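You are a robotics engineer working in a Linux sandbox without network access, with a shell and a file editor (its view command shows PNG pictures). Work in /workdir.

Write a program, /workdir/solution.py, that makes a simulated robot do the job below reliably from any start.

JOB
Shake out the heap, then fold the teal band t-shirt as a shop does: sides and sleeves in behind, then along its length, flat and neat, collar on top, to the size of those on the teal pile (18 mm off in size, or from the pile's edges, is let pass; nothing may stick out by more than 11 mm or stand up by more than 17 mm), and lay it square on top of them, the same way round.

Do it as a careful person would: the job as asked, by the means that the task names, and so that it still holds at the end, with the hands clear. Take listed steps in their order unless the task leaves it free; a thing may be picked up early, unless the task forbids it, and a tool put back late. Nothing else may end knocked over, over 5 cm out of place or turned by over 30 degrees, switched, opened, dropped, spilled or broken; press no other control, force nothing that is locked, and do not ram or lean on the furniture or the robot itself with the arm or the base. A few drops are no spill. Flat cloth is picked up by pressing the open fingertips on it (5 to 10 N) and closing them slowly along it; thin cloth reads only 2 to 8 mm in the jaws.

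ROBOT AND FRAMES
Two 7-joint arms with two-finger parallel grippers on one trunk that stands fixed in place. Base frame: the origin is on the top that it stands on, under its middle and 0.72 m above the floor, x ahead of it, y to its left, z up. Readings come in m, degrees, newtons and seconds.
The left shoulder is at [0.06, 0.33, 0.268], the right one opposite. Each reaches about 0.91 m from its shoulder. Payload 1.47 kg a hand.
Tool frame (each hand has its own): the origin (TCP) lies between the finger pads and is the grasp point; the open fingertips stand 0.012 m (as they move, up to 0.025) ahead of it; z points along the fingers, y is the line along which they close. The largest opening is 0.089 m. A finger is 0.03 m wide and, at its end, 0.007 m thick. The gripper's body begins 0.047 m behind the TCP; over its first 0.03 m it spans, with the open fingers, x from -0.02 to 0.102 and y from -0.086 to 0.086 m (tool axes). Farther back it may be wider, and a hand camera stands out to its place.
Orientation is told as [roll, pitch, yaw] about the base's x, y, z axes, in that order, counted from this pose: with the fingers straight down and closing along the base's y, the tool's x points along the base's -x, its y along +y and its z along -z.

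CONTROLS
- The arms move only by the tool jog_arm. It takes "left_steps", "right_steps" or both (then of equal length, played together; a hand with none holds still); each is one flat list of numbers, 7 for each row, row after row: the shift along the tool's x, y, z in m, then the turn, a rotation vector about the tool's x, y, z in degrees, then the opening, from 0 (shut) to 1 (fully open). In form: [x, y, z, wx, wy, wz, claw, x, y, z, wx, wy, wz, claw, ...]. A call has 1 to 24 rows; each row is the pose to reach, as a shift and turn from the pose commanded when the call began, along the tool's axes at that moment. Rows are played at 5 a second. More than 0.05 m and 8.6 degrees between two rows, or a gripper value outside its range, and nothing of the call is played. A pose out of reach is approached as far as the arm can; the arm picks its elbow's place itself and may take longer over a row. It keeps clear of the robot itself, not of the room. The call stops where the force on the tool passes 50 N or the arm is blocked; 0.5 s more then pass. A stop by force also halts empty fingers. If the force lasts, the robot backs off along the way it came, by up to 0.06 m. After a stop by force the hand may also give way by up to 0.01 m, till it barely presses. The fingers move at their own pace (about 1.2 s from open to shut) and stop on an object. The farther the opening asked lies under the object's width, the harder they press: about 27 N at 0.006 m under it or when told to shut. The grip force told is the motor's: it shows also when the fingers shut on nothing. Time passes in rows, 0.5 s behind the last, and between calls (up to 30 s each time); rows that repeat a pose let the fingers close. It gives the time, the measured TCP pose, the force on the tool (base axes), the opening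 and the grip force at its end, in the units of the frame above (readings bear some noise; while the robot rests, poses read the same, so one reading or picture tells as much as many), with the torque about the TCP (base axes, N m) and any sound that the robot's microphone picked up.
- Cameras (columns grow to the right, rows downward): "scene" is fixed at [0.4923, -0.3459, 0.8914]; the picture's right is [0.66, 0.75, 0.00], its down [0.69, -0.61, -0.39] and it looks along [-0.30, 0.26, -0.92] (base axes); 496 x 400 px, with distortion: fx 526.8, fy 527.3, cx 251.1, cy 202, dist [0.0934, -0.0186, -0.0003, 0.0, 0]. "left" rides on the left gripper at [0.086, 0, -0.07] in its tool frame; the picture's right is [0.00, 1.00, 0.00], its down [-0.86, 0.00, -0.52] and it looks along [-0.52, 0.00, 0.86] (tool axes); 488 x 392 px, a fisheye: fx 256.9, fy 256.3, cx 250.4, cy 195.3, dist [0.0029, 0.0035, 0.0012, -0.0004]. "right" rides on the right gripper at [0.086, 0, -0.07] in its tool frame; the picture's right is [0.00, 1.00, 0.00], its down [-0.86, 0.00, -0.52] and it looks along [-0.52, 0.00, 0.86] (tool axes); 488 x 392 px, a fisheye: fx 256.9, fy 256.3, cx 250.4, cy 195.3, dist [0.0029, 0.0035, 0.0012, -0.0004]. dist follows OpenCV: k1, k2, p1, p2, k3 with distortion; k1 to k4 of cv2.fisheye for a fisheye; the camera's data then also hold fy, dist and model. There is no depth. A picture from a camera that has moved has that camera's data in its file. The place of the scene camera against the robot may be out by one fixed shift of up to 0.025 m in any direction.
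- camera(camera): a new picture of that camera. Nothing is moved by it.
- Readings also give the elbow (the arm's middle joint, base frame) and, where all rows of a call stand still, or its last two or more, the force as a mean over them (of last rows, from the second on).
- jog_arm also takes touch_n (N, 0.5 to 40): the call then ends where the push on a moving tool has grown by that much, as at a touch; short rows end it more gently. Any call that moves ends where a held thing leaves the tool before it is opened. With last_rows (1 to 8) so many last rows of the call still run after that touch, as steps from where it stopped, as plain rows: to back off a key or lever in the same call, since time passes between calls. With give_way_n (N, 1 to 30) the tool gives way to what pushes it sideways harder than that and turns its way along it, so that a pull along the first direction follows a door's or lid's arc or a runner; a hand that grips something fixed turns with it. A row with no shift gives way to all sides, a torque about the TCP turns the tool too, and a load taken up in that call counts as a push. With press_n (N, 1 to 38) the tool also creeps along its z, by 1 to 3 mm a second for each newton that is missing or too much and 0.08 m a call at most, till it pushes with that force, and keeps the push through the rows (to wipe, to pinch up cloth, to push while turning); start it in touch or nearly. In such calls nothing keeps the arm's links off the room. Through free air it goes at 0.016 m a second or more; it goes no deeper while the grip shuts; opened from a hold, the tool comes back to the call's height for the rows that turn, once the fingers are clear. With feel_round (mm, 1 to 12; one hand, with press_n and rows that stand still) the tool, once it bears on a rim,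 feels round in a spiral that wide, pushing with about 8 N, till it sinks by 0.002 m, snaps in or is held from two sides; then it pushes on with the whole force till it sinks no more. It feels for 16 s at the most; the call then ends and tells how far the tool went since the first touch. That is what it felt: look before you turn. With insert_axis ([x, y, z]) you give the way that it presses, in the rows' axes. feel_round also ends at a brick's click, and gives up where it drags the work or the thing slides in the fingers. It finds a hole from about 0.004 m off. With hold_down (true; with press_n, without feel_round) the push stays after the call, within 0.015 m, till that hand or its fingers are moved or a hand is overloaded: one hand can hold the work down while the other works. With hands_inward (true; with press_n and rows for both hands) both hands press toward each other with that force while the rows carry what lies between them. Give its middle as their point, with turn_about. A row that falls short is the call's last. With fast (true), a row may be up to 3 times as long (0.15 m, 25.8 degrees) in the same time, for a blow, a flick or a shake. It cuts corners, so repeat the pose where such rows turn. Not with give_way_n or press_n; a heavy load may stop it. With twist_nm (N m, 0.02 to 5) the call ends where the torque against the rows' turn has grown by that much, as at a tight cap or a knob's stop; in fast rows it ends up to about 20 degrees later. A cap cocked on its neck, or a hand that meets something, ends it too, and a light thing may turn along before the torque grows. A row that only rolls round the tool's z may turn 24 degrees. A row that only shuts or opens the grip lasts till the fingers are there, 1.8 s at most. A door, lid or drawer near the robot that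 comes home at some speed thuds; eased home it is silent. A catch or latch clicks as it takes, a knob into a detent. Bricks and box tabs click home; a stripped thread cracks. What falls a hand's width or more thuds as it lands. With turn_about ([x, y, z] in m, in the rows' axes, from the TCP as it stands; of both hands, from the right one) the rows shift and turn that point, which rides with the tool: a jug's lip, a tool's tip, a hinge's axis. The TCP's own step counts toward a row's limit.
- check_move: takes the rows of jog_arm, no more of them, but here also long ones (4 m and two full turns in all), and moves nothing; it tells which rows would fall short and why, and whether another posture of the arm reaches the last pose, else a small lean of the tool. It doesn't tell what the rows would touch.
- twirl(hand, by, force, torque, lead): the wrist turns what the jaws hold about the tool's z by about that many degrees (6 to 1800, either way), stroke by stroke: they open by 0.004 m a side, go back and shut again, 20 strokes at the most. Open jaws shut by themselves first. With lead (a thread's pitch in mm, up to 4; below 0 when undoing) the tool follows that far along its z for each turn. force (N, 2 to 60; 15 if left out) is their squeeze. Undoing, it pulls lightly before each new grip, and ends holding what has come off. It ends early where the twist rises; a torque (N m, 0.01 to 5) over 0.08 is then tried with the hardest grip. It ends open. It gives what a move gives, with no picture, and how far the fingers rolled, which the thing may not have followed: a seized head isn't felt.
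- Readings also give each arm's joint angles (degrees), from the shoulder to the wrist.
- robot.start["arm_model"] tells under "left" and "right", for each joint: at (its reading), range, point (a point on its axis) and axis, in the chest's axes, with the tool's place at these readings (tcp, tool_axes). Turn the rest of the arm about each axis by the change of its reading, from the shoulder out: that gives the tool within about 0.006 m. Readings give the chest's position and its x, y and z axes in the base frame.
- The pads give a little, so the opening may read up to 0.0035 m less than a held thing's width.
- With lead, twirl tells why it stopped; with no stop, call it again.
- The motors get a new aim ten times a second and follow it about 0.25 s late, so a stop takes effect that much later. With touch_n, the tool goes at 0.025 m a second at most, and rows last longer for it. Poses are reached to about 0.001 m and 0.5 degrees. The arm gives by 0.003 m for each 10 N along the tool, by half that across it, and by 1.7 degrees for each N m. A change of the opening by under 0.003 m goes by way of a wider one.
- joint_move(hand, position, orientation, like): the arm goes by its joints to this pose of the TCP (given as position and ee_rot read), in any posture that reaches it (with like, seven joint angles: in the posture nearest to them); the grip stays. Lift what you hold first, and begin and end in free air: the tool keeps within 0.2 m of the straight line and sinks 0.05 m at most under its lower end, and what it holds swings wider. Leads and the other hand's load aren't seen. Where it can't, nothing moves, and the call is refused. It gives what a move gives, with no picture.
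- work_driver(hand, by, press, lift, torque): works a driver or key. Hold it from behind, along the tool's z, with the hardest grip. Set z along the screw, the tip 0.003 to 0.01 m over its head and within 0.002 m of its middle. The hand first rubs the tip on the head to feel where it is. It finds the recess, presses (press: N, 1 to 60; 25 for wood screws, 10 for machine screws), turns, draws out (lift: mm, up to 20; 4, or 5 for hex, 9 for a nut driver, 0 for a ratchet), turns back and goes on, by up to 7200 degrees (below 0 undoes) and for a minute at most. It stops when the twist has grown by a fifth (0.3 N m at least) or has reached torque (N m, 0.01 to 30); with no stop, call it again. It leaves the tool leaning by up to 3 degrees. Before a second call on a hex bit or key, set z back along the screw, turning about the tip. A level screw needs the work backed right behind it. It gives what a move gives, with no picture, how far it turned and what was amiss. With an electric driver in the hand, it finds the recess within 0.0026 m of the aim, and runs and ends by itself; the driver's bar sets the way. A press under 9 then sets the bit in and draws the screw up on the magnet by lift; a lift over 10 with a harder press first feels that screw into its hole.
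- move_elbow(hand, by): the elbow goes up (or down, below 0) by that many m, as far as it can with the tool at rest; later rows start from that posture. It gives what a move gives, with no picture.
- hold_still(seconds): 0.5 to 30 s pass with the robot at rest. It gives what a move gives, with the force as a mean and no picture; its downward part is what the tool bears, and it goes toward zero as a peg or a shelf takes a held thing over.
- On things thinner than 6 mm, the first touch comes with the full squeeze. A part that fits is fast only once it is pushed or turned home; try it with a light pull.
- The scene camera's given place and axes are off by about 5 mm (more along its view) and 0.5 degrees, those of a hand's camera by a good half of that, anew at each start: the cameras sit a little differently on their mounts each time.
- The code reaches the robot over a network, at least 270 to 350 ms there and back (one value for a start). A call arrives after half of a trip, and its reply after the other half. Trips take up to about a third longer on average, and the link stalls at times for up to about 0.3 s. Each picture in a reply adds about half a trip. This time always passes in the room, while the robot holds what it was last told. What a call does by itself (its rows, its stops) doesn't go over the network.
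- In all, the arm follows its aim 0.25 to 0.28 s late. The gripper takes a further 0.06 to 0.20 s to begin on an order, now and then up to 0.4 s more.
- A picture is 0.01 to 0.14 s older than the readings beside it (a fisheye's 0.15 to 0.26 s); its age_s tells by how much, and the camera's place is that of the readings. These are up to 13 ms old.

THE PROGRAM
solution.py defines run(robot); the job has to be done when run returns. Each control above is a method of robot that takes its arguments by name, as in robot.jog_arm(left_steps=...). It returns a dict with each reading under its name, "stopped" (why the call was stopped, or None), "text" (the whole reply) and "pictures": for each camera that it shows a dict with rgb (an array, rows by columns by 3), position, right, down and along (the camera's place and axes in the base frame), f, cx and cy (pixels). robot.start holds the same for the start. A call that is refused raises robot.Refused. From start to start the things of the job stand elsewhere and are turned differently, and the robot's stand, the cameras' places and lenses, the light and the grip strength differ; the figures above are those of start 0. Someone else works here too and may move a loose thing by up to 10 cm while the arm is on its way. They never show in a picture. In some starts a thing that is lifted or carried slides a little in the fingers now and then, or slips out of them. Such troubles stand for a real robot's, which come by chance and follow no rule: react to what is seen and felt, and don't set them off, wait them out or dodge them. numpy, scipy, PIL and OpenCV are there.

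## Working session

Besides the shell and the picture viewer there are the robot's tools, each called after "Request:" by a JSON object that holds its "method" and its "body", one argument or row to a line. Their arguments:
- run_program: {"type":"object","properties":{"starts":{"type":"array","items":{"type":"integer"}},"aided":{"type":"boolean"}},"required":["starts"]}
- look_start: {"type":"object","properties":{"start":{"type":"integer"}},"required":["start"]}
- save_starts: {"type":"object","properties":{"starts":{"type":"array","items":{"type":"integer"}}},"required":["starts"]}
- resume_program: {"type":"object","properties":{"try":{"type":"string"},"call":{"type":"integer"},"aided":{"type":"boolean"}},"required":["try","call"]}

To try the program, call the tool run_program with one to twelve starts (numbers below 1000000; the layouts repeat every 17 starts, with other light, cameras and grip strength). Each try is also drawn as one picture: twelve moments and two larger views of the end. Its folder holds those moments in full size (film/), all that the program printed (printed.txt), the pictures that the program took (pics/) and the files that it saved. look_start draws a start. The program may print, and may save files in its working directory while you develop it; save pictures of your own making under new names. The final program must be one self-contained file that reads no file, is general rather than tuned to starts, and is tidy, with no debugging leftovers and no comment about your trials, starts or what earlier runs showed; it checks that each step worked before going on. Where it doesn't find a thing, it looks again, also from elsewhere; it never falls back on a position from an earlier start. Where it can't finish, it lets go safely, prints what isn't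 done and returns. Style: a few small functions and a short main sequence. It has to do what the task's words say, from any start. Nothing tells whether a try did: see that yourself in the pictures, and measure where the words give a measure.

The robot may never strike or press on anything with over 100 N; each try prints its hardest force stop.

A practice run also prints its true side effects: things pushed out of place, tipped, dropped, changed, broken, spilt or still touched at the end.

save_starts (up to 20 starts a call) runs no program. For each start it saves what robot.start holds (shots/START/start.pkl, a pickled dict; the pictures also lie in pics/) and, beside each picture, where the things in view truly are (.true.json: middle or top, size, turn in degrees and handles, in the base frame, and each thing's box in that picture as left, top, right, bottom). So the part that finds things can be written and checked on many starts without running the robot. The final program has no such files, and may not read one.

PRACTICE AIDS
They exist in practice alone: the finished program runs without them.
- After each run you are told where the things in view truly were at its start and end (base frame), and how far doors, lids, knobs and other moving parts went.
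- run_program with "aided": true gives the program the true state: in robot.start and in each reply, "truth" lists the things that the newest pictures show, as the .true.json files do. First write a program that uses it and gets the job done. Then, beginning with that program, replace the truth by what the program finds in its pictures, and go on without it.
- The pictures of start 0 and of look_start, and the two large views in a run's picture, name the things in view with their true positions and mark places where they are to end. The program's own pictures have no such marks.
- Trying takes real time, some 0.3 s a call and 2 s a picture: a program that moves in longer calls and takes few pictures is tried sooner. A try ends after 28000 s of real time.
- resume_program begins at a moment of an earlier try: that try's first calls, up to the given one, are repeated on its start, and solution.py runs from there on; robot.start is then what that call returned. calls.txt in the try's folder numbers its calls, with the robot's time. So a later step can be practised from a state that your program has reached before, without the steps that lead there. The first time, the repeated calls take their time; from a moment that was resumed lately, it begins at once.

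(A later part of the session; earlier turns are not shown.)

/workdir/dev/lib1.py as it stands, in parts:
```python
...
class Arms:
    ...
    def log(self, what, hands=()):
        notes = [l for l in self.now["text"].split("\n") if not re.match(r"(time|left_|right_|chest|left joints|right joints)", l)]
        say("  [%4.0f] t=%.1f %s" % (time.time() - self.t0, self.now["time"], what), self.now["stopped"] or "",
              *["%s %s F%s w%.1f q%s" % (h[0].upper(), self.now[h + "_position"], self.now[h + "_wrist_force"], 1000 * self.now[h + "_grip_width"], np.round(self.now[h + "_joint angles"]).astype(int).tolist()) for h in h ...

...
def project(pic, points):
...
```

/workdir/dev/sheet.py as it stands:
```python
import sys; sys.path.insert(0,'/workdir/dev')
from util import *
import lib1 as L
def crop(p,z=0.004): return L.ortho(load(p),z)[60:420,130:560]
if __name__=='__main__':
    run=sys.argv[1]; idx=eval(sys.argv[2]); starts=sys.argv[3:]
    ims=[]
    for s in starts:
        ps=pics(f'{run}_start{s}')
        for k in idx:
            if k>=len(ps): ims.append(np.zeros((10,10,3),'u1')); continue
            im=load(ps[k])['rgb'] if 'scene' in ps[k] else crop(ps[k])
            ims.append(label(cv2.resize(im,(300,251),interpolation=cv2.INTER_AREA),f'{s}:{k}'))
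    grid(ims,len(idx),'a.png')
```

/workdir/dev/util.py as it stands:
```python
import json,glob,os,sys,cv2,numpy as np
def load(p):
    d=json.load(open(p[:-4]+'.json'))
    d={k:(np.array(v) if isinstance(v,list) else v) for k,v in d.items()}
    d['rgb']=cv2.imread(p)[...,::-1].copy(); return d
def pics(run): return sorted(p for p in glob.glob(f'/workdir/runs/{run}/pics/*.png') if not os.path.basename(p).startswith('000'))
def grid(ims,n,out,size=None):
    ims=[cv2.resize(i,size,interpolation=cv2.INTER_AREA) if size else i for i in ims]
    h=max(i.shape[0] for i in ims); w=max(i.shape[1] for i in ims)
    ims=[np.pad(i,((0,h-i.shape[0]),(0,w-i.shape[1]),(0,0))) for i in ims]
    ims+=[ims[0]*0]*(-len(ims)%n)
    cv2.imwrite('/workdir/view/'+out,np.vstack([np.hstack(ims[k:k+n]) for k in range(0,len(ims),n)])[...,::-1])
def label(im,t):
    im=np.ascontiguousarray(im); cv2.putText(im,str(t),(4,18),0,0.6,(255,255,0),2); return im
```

View /workdir/view/a.png

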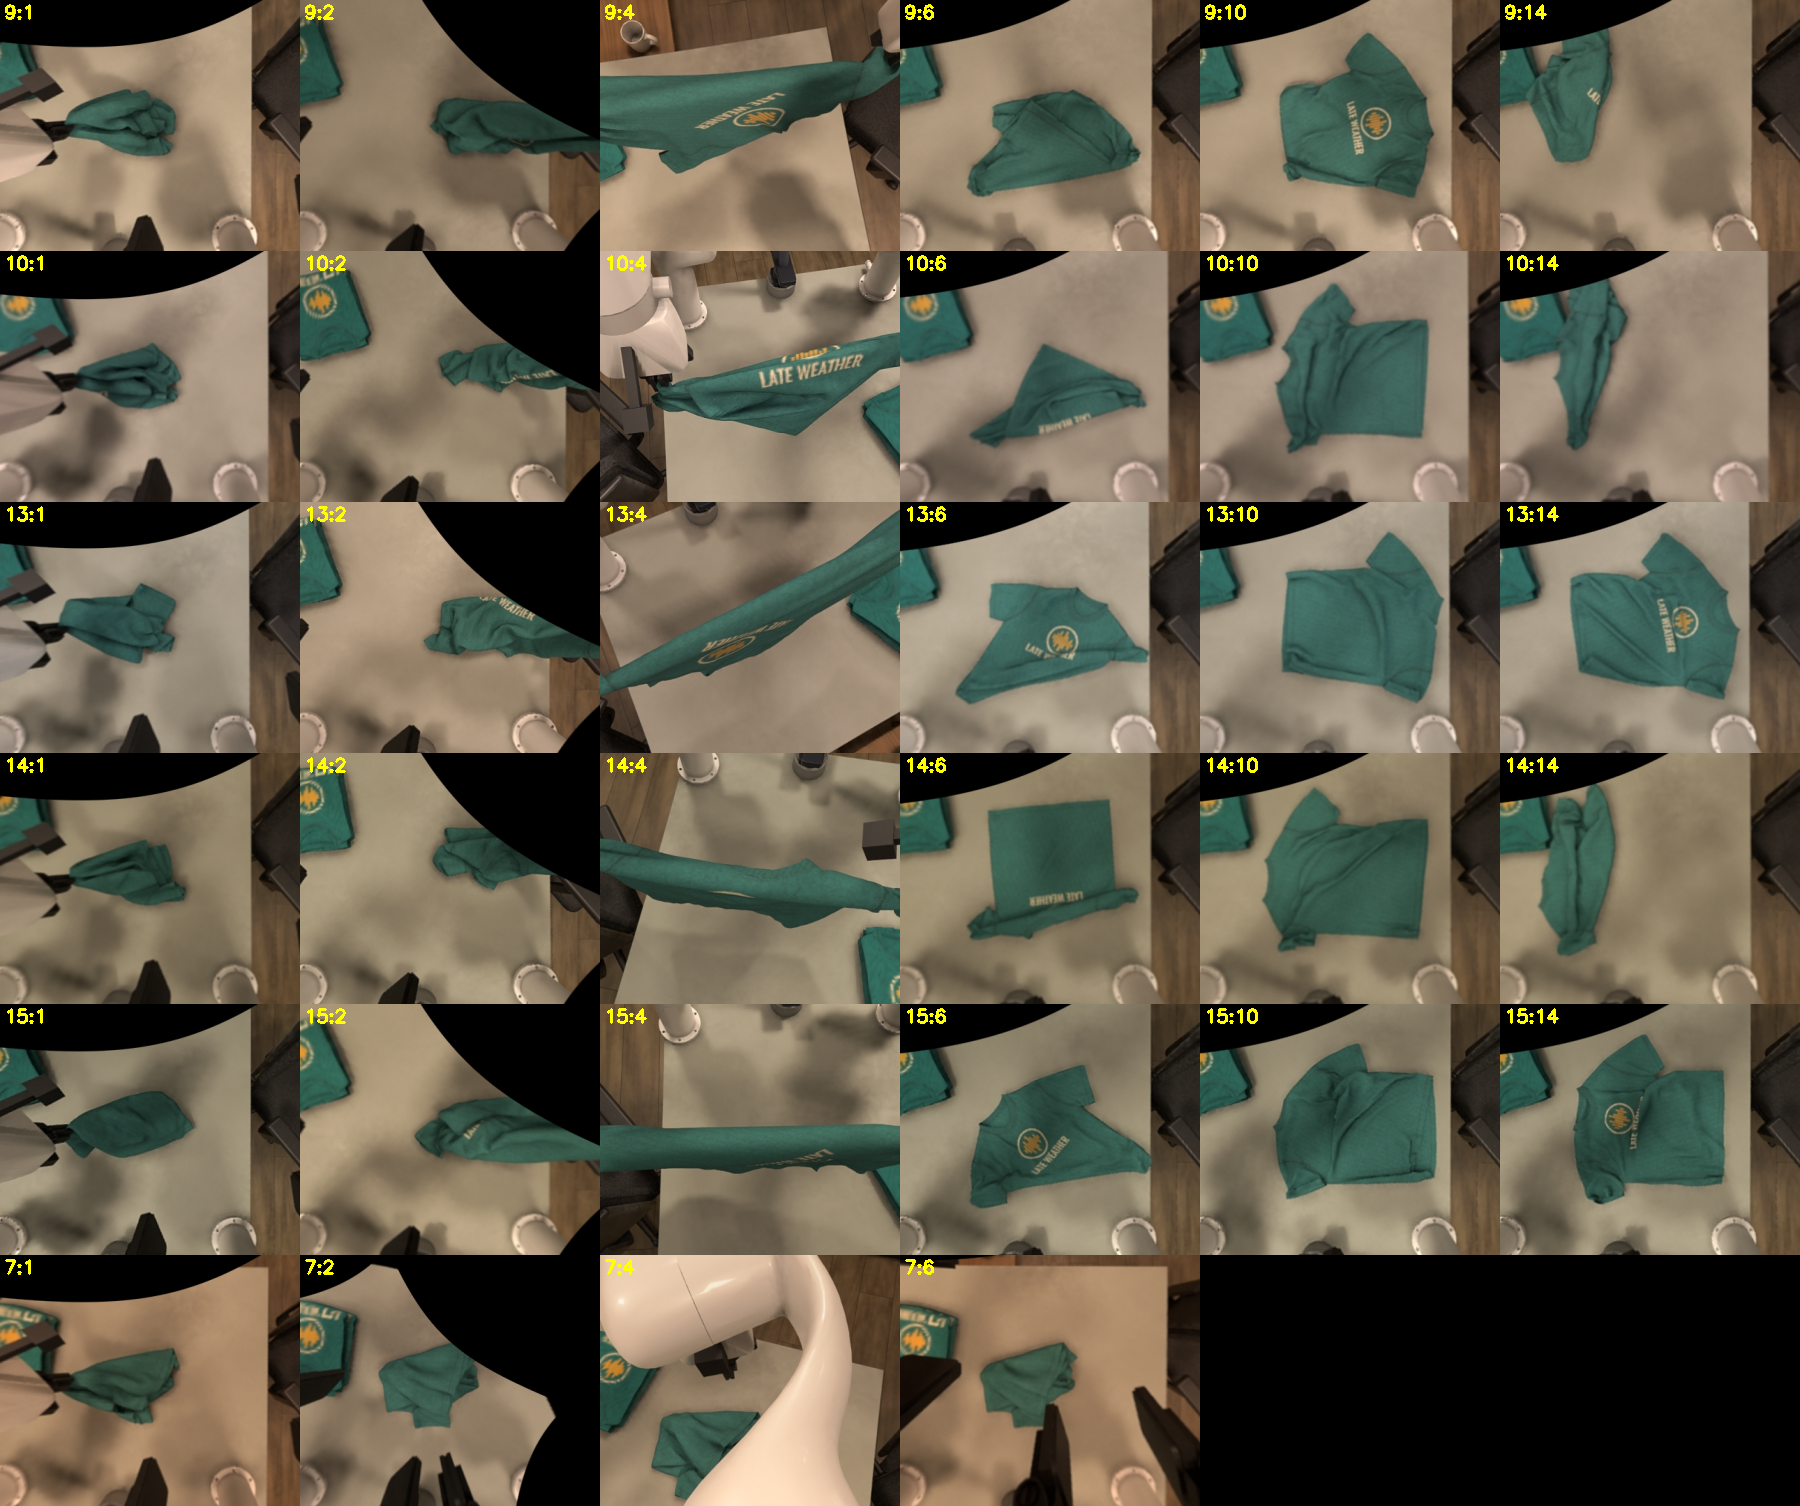

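```bash
cd /workdir; python3 dev/sheet.py 007 [1,2,6,10,14] 26 27 30 31 32 24; cat > dev/brief.py <<'E'
import sys,re
run=sys.argv[1]
for s in sys.argv[2:]:
    out=[];t0=0
    for l in open(f'/workdir/runs/{run}_start{s}/log.txt'):
        m=re.match(r'\s+\[\s*\d+\] t=([\d.]+) (\w+)',l)
        if m:
            t=float(m[1]); w=re.findall(r'([LR]) \[[^]]*\] F\[[^]]*\] w([\d.]+)',l)
            w=''.join(f'{h}{x}' for h,x in w if float(x)<20)
            tag='P' if 'press_n' in l else 'S' if 'fast' in l else 'T' if 'touch_n' in l else ''
            if 'reach' in l: tag+='!reach'
            if 'stopped' in l and 'touch_n' not in l: tag+='!stop'
            if m[2]=='jog' and (w or tag): out.append(f'{tag}{"(%.0fs)"%(t-t0) if "P" in tag else ""}{w}')
            t0=t
        elif l.startswith('TAUT'): out.append('taut'+l[5:10])
    print(s,' '.join(out))
E
python3 dev/brief.py 007 9 10 13 14 7 26 27 30 31 32 24; grep -h -o "\(left\|right\) hand out of reach.*" runs/007*/log.txt | cut -c1-200 | sed 's/, approached as far as the arm can//' | head -12; grep -m2 stopped runs/007_start7/log.txt | cut -c1-500;  grep -m1 "stopped" runs/007_start30/log.txt | cut -c1-400
```

```text
9 L4.4 L4.2 SL4.2 L4.2 P(3s)R4.8 R4.5 SR4.5 R4.5 P(3s)L5.0 L4.9R4.5 TL4.9R5.0 taut0.455 L4.9R5.0 SL4.9R5.0 L4.9R5.0 P(6s)L4.1R4.8 L3.3R3.8 TL3.3R3.8 taut0.387 L3.3R3.8 SL3.3R3.8 L3.3R3.8 P(7s)L3.4R0.2 L1.8R0.2 TL1.8R0.2 taut0.5
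 L1.8R0.2 SL1.8R0.2 L1.8R0.2
10 L4.1 L3.6 SL3.6 L3.6 P(3s)R5.5 R5.5 SR5.5 R4.2 P(3s)L4.6 L4.6R4.2 TL4.6R4.2 taut0.487 L4.6R4.2 SL4.6R4.7 L4.6R4.7 P(3s)L4.5R3.1 L3.8R3.1 TL3.8R3.1 taut0.399 L3.8R3.1 SL3.8R3.1 L3.8R3.1 P(3s)L3.4R0.0 L3.4R0.0 TL3.4R0.0 taut0.5
 L3.4R0.0 SL3.4R0.0 L3.4R0.0
13 L4.5 L4.5 SL4.2 L4.2 P(6s)R4.2 R3.5 SR3.5 R3.5 P(2s)L2.7 L2.7R3.5 TL2.7R3.9 taut0.553 L2.7R3.9 SL2.7R3.6 L2.7R4.4 P(2s)L3.5R3.4 L3.0R3.4 TL3.0R3.4 taut0.386 L3.0R3.4 SL3.7R3.4 L3.2R3.1 P(3s)L3.6R3.6 L3.6R3.6 TL3.6R3.6 taut0.428 L3.6R3.6 SL3.6R3.6 L3.6R3.1
14 L3.8 L2.4 SL2.4 L1.9 P(2s)R5.9 R5.6 SR5.6 R5.6 P(3s)L3.9 L3.9R5.6 TL3.9R5.6 taut0.451 L3.9R5.6 SL3.9R5.6 L3.9R5.6 P(4s)L3.6R2.9 L3.0R2.9 TL3.0R2.9 taut0.396 L3.0R2.9 SL3.0R2.9 L3.0R2.9 P(3s)L6.9R0.0 L6.6R0.0 TL6.6R0.0 taut0.5
 L6.6R0.0 SL6.6R0.0 L6.6R0.0
7 L3.0 L3.0 SL3.0 L3.0 !reach P(2s)R0.0 !reach!stopR0.5 S!stopR0.1 !reach!stopR0.1 !stop P(2s)L0.0 !stopL0.0R0.1 TL0.0R0.1 taut0.127 !stopL0.0R0.1 SL0.0R0.1 !stopL0.0R0.1 !reach
26 L4.0 L4.0 SL4.0 L4.0 P(3s)R5.5 R4.9 SR4.9 R4.9 P(3s)L3.9 L3.9R4.9 TL4.5R5.2 taut0.489 L4.0R5.2 SL4.0R5.2 L4.3R5.2 P(6s)L7.1R4.2 L6.5R3.9 TL6.5R3.9 taut0.417 L6.5R3.9 SL7.0R3.9 L6.5R3.9 P(3s)L4.1R4.4 L4.1R3.5 TL4.1R3.5 taut0.342 L4.1R3.5 SL4.1R4.1 L4.1R3.4
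27 L3.0 L3.0 SL3.0 L3.0 P(3s)R5.7 R5.6 SR5.6 R5.6 P(6s)L4.3 L4.3R5.6 TL4.3R5.6 taut0.548 L4.3R5.6 SL4.3R5.6 L4.3R5.6 P(3s)L2.8R5.0 L2.8R4.2 TL2.8R4.2 taut0.363 L2.8R4.2 SL2.8R4.2 L2.8R4.0 P(3s)L3.2R2.5 L3.2R2.5 TL3.2R2.5 taut0.363 L3.2R2.5 SL3.2R2.5 L3.2R2.5
30 L4.8 L4.8 SL4.8 L4.8 P(2s)R1.6 !stopR0.0 SR0.0 R0.0 P(3s)L7.3 L6.9R0.0 TL6.9R0.0 taut0.693 L6.9R0.0 SL6.9R0.0 L6.9R0.0
31 L5.9 L5.2 SL5.2 L5.2 !stop P(2s)R0.0 R0.0 SR0.0 R0.0 P(7s)L6.7 L6.0R0.0 TL6.0R0.0 taut0.7
 L6.0R0.0 SL6.0R0.0 L6.1R0.0
32 L2.1 L2.1 SL2.1 L2.1 P(3s)R4.7 R4.4 SR4.4 R4.4 P(3s)L4.7 L4.7R4.4 TL4.7R4.4 taut0.426 L4.7R4.4 SL4.7R4.4 L5.1R4.4 P(3s)L3.6R4.9 L3.6R4.4 TL3.1R4.4 taut0.425 L3.1R4.4 SL3.1R4.4 L3.1R4.4 P(2s)L2.4R3.4 L2.4R3.4 TL2.4R3.4 taut0.405 L2.4R3.4 SL2.4R3.4 L2.4R3.4
24 L6.6 L6.6 SL6.6 L6.7 P(3s)R3.8 R3.8 SR3.3 R3.3 P(2s)L5.7 L5.4R3.3 TL5.6R3.6 taut0.341 L5.2R3.1 SL5.6R3.1 L5.6R3.6 P(3s)L2.3R4.0 L2.3R4.0 TL2.3R4.0 taut0.437 L2.3R4.0 SL2.3R4.0 L2.3R3.4 P(3s)L6.8R2.2 L6.1R2.2 TL6.1R2.2 taut0.446 L6.1R2.2 SL6.1R2.2 L6.0R2.2
right hand out of reach: row 8 (row 8: the arm would meet the other arm; short by 0.015 m and 1.0 degrees)
right hand out of reach: row 3 (row 3: the arm would meet the other arm; short by 0.034 m and 0.0 degrees) stops so far: 1, the hardest at 51 N stopped in row 3 (righ
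right hand out of reach: row 3 (row 3: the arm would meet the other arm; short by 0.026 m and 2.0 degrees) stops so far: 3, the hardest at 51 N stopped in row 4 (righ
left hand out of reach: row 1 (row 1: joint 1 at its end (1 is at the shoulder); short by 0.008 m and 0.0 degrees) stops so far: 7, the hardest at 65 N
  [ 560] t=38.4 jog 13  stopped in row 3 (right hand): the force on the tool passed its limit at 51 N (the readings are from after the stop) (hand on the other arm); the commanded pose is now the measured one R [0.3054, -0.0347, 0.174] F[-0.3, -0.2, -0.5] w0.5 q[18, -17, 29, 143, 17, 50, 20] L [0.3824, 0.0354, 0.1983] F[-0.9, 0.1, 0.0] w44.3 q[116, -17, -70, 128, -16, 58, 10] right hand out of reach, approached as far as the arm can: row 3 (row 3: the arm would meet the other arm; short by 0.034
  [ 562] t=39.6 jog 4 {'fast': True} stopped in row 2 (right hand): the force on the tool passed its limit at 50 N (the readings are from after the stop); the commanded pose is now the measured one R [0.3127, -0.0292, 0.138] F[-0.8, -0.4, 0.8] w0.1 q[18, -12, 32, 146, 13, 40, 22] stops so far: 2, the hardest at 51 N stopped in row 2 (right hand): the force on the tool passed its limit at 50 N (the readings are from after the stop); the commanded pose is now the measured one
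  [ 529] t=37.4 jog 16  stopped in row 12 (right hand): the held thing left the tool; the commanded pose is now the measured one R [0.338, -0.0255, 0.4368] F[-1.0, 0.2, 0.7] w0.0 q[41, -27, 2, 116, 10, 71, -46] L [0.3339, 0.239, 0.3352] F[-0.7, -0.8, 0.0] w75.5 q[28, -45, -5, 139, -6, 78, 5] stopped in row 12 (right hand): the held thing left the tool; the commanded pose is now the measured one
```

View /workdir/view/a.png

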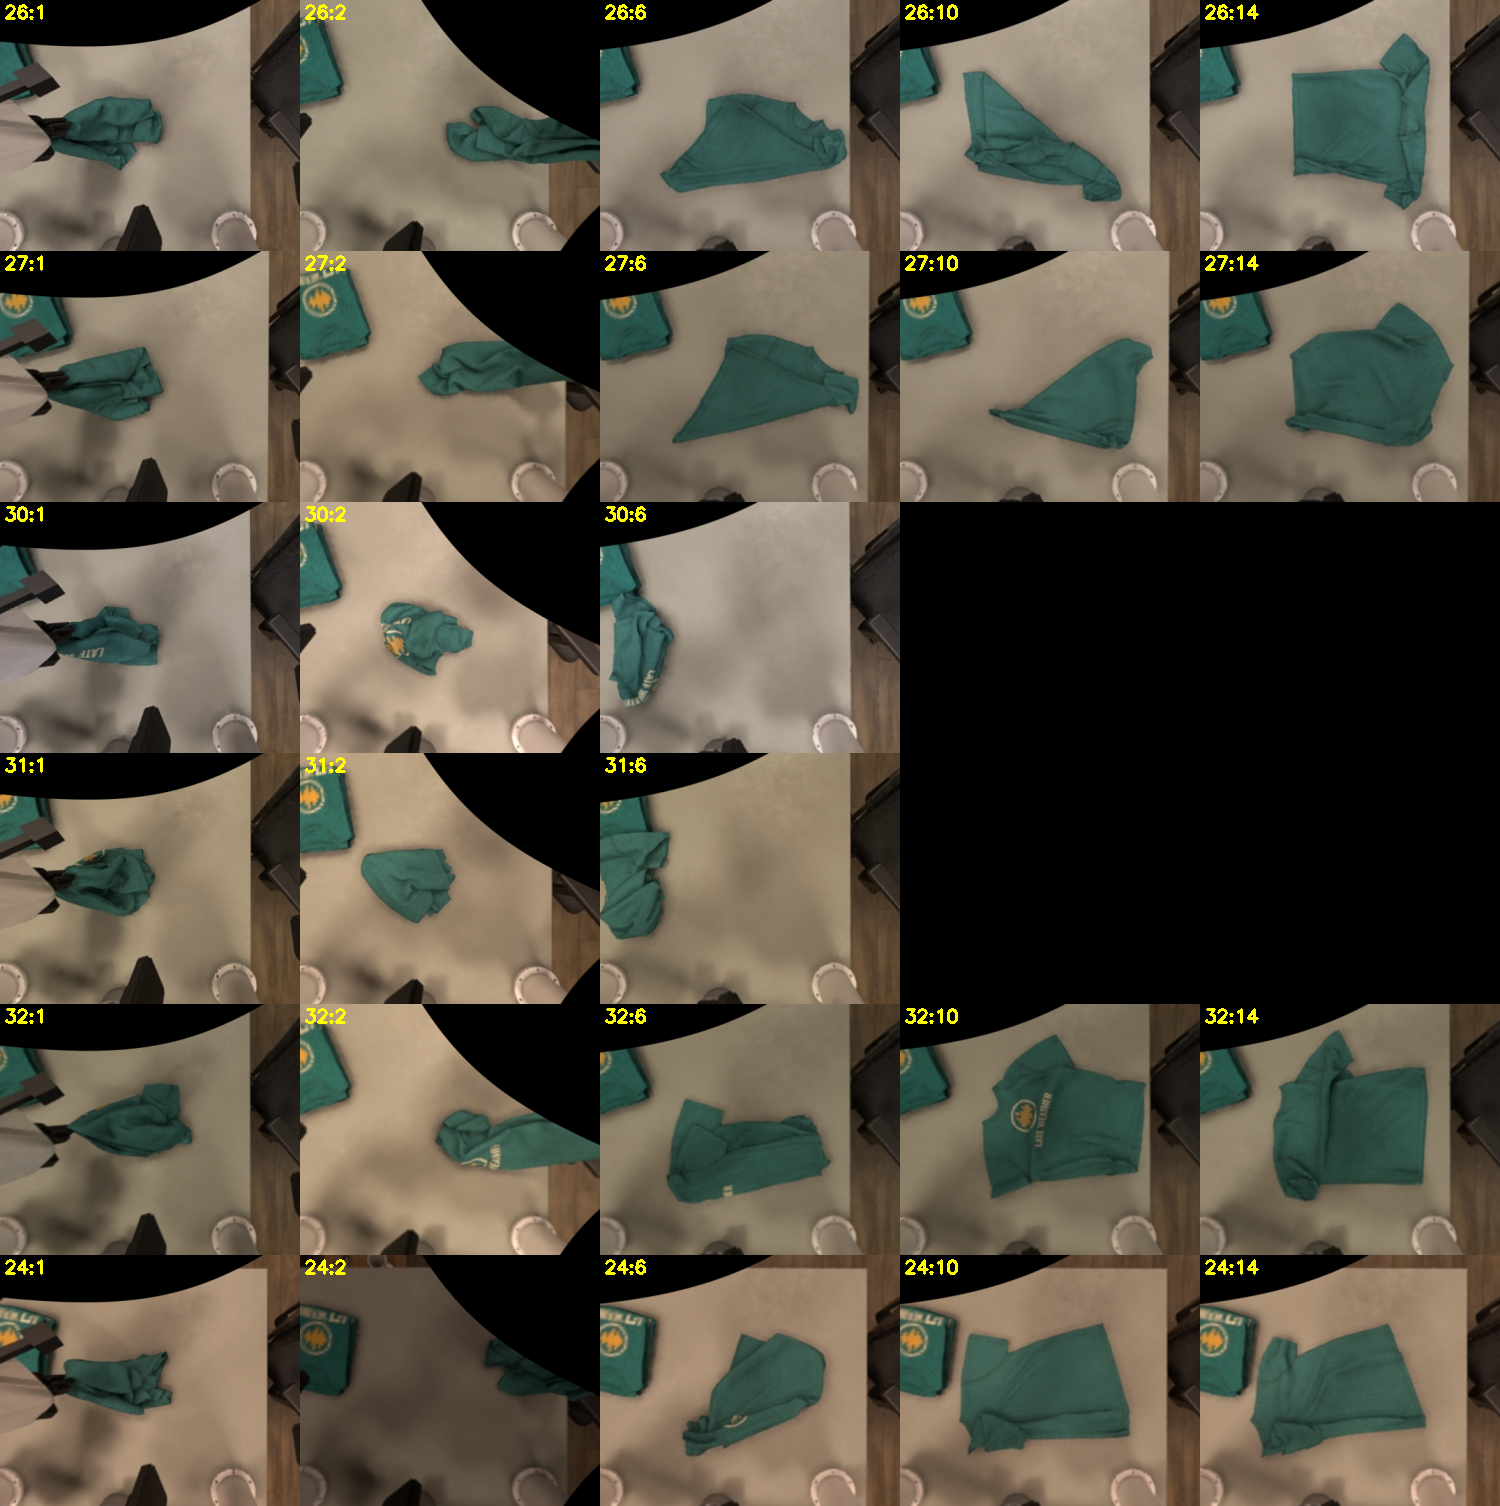

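```bash
cd /workdir; python3 - <<'E'
import sys; sys.path.insert(0,'dev')
from util import *
import lib1 as L
ims=[]
for s,k in [(32,10),(13,10),(15,6),(9,10)]:
    pic=load(pics(f'007_start{s}')[k])
    X,Y=np.meshgrid(np.arange(0.72,0.1,-0.001),np.arange(0.2,-0.42,-0.001),indexing='ij')
    uv=L.project(pic,np.dstack([X,Y,X*0+0.003])).astype('f4')
    im=cv2.remap(pic['rgb'],uv[...,0],uv[...,1],cv2.INTER_CUBIC)
    im=np.clip(im*1.5,0,255).astype('u1')
    for i in range(0,620,50):
        for j in range(0,620,50): cv2.circle(im,(i,j),1,(255,0,0),-1)
    ims.append(im)
grid(ims,2,'a.png')
E
```

```text
(no output)
```

View /workdir/view/a.png

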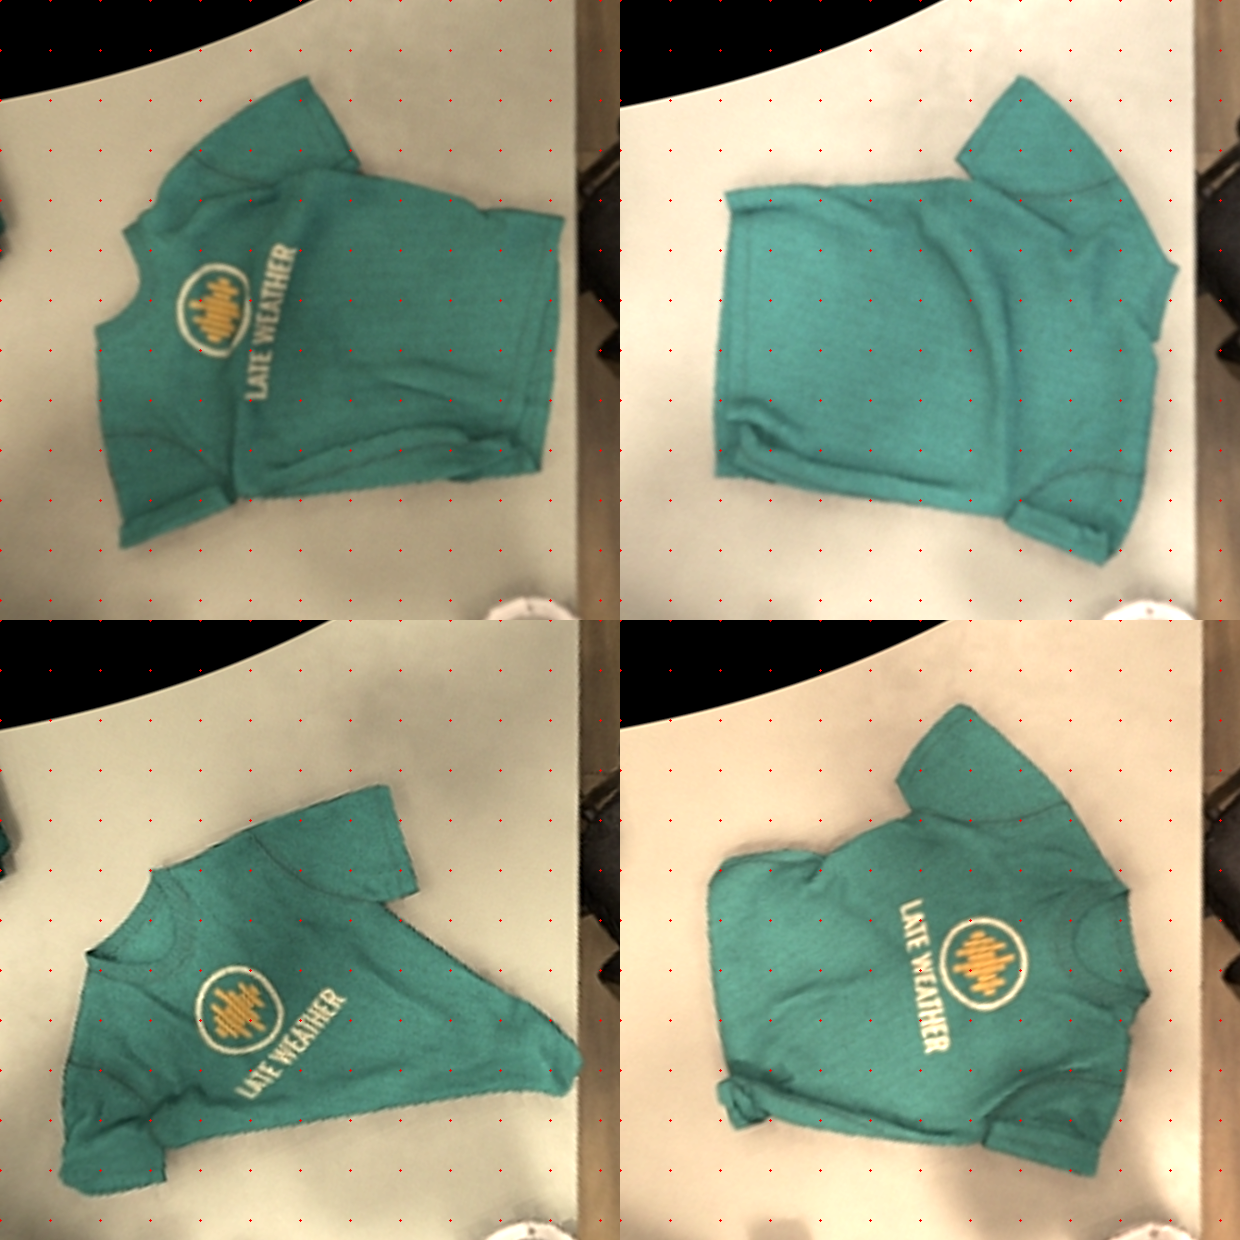

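```bash
cd /workdir; ls; ls dev runs | head -120; cat dev/lib1.py
```

```text
dev
pics
runs
shots
solution.py
start0
view
dev:
brief.py
fake.py
kin.py
lib0.py
lib1.py
mont.py
ortho.py
sheet.py
util.py
x1.py
x2.py
x3.py
x4.py

runs:
002_start3
003_start13
005_start10
005_start13
005_start14
005_start15
005_start7
005_start9
006_start14
007_start10
007_start13
007_start14
007_start15
007_start24
007_start26
007_start27
007_start30
007_start31
007_start32
007_start7
007_start9
import time, os, re, pickle
import numpy as np
import cv2
from scipy import ndimage
from scipy.spatial.transform import Rotation as Rot

HANDS = ("left", "right")
OTHER = {"left": "right", "right": "left"}
SIDE = {"left": 1, "right": -1}
SHOULDER = {h: np.array([0.06, 0.33 * SIDE[h]]) for h in HANDS}
JAW = 0.089
TIP = 0.0245
LOG = open("log.txt", "a") if "runs" in os.getcwd() else None


def say(*a):
    print(*a, file=LOG, flush=True)


START = int(re.findall(r"start(\d+)", os.getcwd())[-1]) if "start" in os.getcwd() else -1


def unit(deg):
    return np.array([np.cos(np.radians(deg)), np.sin(np.radians(deg))])


def bearing(v):
    return np.degrees(np.arctan2(v[1], v[0]))


def wrap(deg, span=360):
    return (deg + span / 2) % span - span / 2


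def aim(heading, tilt=0.0, lean=None):
    """Tool turned with its camera toward heading, the fingers leaning by tilt toward lean."""
    lean = heading if lean is None else lean
    return Rot.from_rotvec(np.r_[unit(lean - 90), 0] * tilt, degrees=True) * Rot.from_euler("xz", [180, heading], degrees=True)


def outward(h, xy):
    return bearing(np.asarray(xy)[:2] - SHOULDER[h])


def tip_ahead(claw):
    return 0.012 + 0.013 * (1 - claw ** 2)


class Arms:
    def __init__(self, robot):
        self.robot = robot
        self.now = dict(robot.start)
        self.pos, self.rot, self.claw = {}, {}, {}
        self.t0 = time.time()
        for h in HANDS:
            self.sync(h)
            self.claw[h] = 0.0 if self.now[h + "_grasp_force"] >= 5 else min(1.0, self.now[h + "_grip_width"] / JAW)

    def sync(self, h):
        push = np.array(self.now[h + "_wrist_force"])
        self.pos[h] = np.array(self.now[h + "_position"]) - [0, 0, 0.0003 * push[2] if push[2] > 2 else 0]
        self.rot[h] = Rot.from_euler("xyz", self.now[h + "_ee_rot"], degrees=True) * aim(180)

    def log(self, what, hands=()):
        notes = [l for l in self.now["text"].split("\n") if not re.match(r"(time|left_|right_|chest|left joints|right joints)", l)]
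        say("  [%4.0f] t=%.1f %s" % (time.time() - self.t0, self.now["time"], what), self.now["stopped"] or "",
              *["%s %s F%s w%.1f q%s" % (h[0].upper(), self.now[h + "_position"], self.now[h + "_wrist_force"], 1000 * self.now[h + "_grip_width"], np.round(self.now[h + "_joint angles"]).astype(int).tolist()) for h in hands], *notes)

    def play(self, rows, **options):
        """rows: hand -> list of (position, rotation, claw), one for each row."""
        n = len(next(iter(rows.values())))
        for i in range(0, n, 24):
            steps = {}
            for h, poses in rows.items():
                back = self.rot[h].inv()
                steps[h + "_steps"] = [float(v) for p, r, c in poses[i:i + 24]
                                       for v in (*back.apply(p - self.pos[h]), *(back * r).as_rotvec(degrees=True), np.clip(c, 0, 1))]
            self.now.update(self.robot.jog_arm(**steps, **options))
            for h, poses in rows.items():
                self.pos[h], self.rot[h], self.claw[h] = poses[i:i + 24][-1]
                off = np.linalg.norm(self.pos[h] - self.now[h + "_position"])
                if self.now["stopped"] or "press_n" in options or off > 0.008:
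                    self.sync(h)
            self.log("jog %d %s" % (len(poses[i:i + 24]), options or ""), rows)
            if self.now["stopped"]:
                return False
        return True

    def go(self, step=0.045, turn=8.0, **goals):
        """goals: hand -> one or more (position, rotation, claw); None keeps a part as it is."""
        options = {k: goals.pop(k) for k in list(goals) if k not in HANDS}
        goals = {h: g if isinstance(g, list) else [g] for h, g in goals.items()}
        rows = {h: [] for h in goals}
        last = {h: (self.pos[h], self.rot[h], self.claw[h]) for h in goals}
        for k in range(max(len(g) for g in goals.values())):
            nxt = {h: tuple(o if v is None else v for v, o in zip((*(g[k] if k < len(g) else ()), None, None, None), last[h])) for h, g in goals.items()}
            n = int(np.ceil(max(max(np.linalg.norm(np.subtract(nxt[h][0], last[h][0])) / step,
                                    np.degrees((last[h][1].inv() * nxt[h][1]).magnitude()) / turn, 1) for h in goals)))
            for h in goals:
                (p0, r0, c0), (p1, r1, c1) = last[h], nxt[h]
                spin = (r0.inv() * r1).as_rotvec()
                rows[h] += [(p0 + (np.array(p1) - p0) * t, r0 * Rot.from_rotvec(spin * t), c0 + (c1 - c0) * t) for t in np.arange(1, n + 1) / n]
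                last[h] = rows[h][-1]
        return self.play(rows, **options)

    def swing(self, h, pos, rot):
        like = [-SIDE[h] * outward(h, pos), 0, 0, 90, 0, 70, 0]
        self.now.update(self.robot.joint_move(hand=h, position=[float(v) for v in pos], orientation=(rot * aim(180).inv()).as_euler("xyz", degrees=True).tolist(), like=like))
        self.sync(h)
        self.log("swing", [h])

    def shot(self, cam):
        r = self.robot.camera(camera=cam)
        self.now.update(r)
        self.log("cam " + cam + " #%d" % len([f for f in os.listdir("pics") if f.endswith("png")]))
        for o in r.get("truth", []):
            if "band" in o["name"]:
                self.truth = o
                say("     truth own", o["own_corners"], "neck", o["neck"], "open", o["lies_open"], "top", o["top_z"])
        return r["pictures"][cam]


def project(pic, points):
    d = np.asarray(points, float) - pic["position"]
    x, y, z = d @ pic["right"], d @ pic["down"], d @ pic["along"]
    r = np.hypot(x, y) + 1e-12
    t, k = np.arctan2(r, z), pic["dist"]
    s = t * (1 + k[0] * t ** 2 + k[1] * t ** 4 + k[2] * t ** 6 + k[3] * t ** 8) / r
    return np.stack([x * s * pic["f"] + pic["cx"], y * s * pic["fy"] + pic["cy"]], -1)


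RES, X1, Y1 = 0.002, 0.85, 0.6
GRID = np.dstack(np.meshgrid(X1 - RES * np.arange(450), Y1 - RES * np.arange(600), indexing="ij"))


def ortho(pic, z=0.0):
    uv = project(pic, np.dstack([GRID, np.full(GRID.shape[:2], z)])).astype("f4")
    return cv2.remap(pic["rgb"], uv[..., 0], uv[..., 1], cv2.INTER_LINEAR)


def teal(rgb):
    r, g, b = np.moveaxis(cv2.GaussianBlur(rgb, (0, 0), 0.7).astype(float), -1, 0)
    return (g - r > 0.2 * (g + r) + 3) & (g > 18)


def blobs(mask, least=0.001):
    mask = ndimage.binary_fill_holes(ndimage.binary_closing(mask, iterations=2))
    lab, n = ndimage.label(mask)
    return [m for m in (lab == i for i in range(1, n + 1)) if m.sum() * RES ** 2 > least]



def shake(a, hands, d, times=2):
    a.play({h: [(a.pos[h] + np.array(d) * k, a.rot[h], 0) for k in [-1, 0] * times] for h in hands}, fast=True)


def reach_tilt(h, p):
    """The least lean of the fingers away from the shoulder with which the wrist is in easy reach."""
    r = np.linalg.norm(np.asarray(p)[:2] - SHOULDER[h])
    for t in sorted(range(-30, 101, 5), key=abs):
        s, c = np.sin(np.radians(t)), np.cos(np.radians(t))
        wr, wz = r - 0.247 * s - 0.076 * c, p[2] + 0.247 * c - 0.076 * s - 0.268
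        if 0.17 < np.hypot(wr, wz) < 0.615 and (wr > 0.12 or t <= 0):
            return t
    return 90


def pose(h, p, heading=None, claw=None, tilt=None):
    out = outward(h, p)
    return np.array(p, float), aim(out if heading is None else heading, reach_tilt(h, p) if tilt is None else tilt, out), claw


def jaw_heading(h, xy, closing):
    out = outward(h, xy)
    return out + wrap(closing + 90 - out, 180)


def pinch(a, others={}, claw=0.45, thick=0.008, **spots):
    """spots: hand -> (xy, heading)."""
    goals = dict(others)
    for h, (xy, hd) in spots.items():
        p, r, _ = pose(h, np.r_[xy, TIP + thick], hd)
        p[2] = thick + TIP * -r.apply([0, 0, 1])[2] + 0.015 * abs(r.apply([1, 0, 0])[2]) + 0.024 * abs(r.apply([0, 1, 0])[2]) + 0.002
        p[:2] -= TIP * r.apply([0, 0, 1])[:2]
        goals[h] = [(p + [0, 0, 0.08], r, claw), (p + [0, 0, 0.015],), (p,)]
    a.go(**goals)
    a.play({h: [(a.pos[h], a.rot[h], c) for c in (claw, claw, claw, 0)] for h in spots}, press_n=7)
    return {h: a.now[h + "_grip_width"] for h in spots}
```

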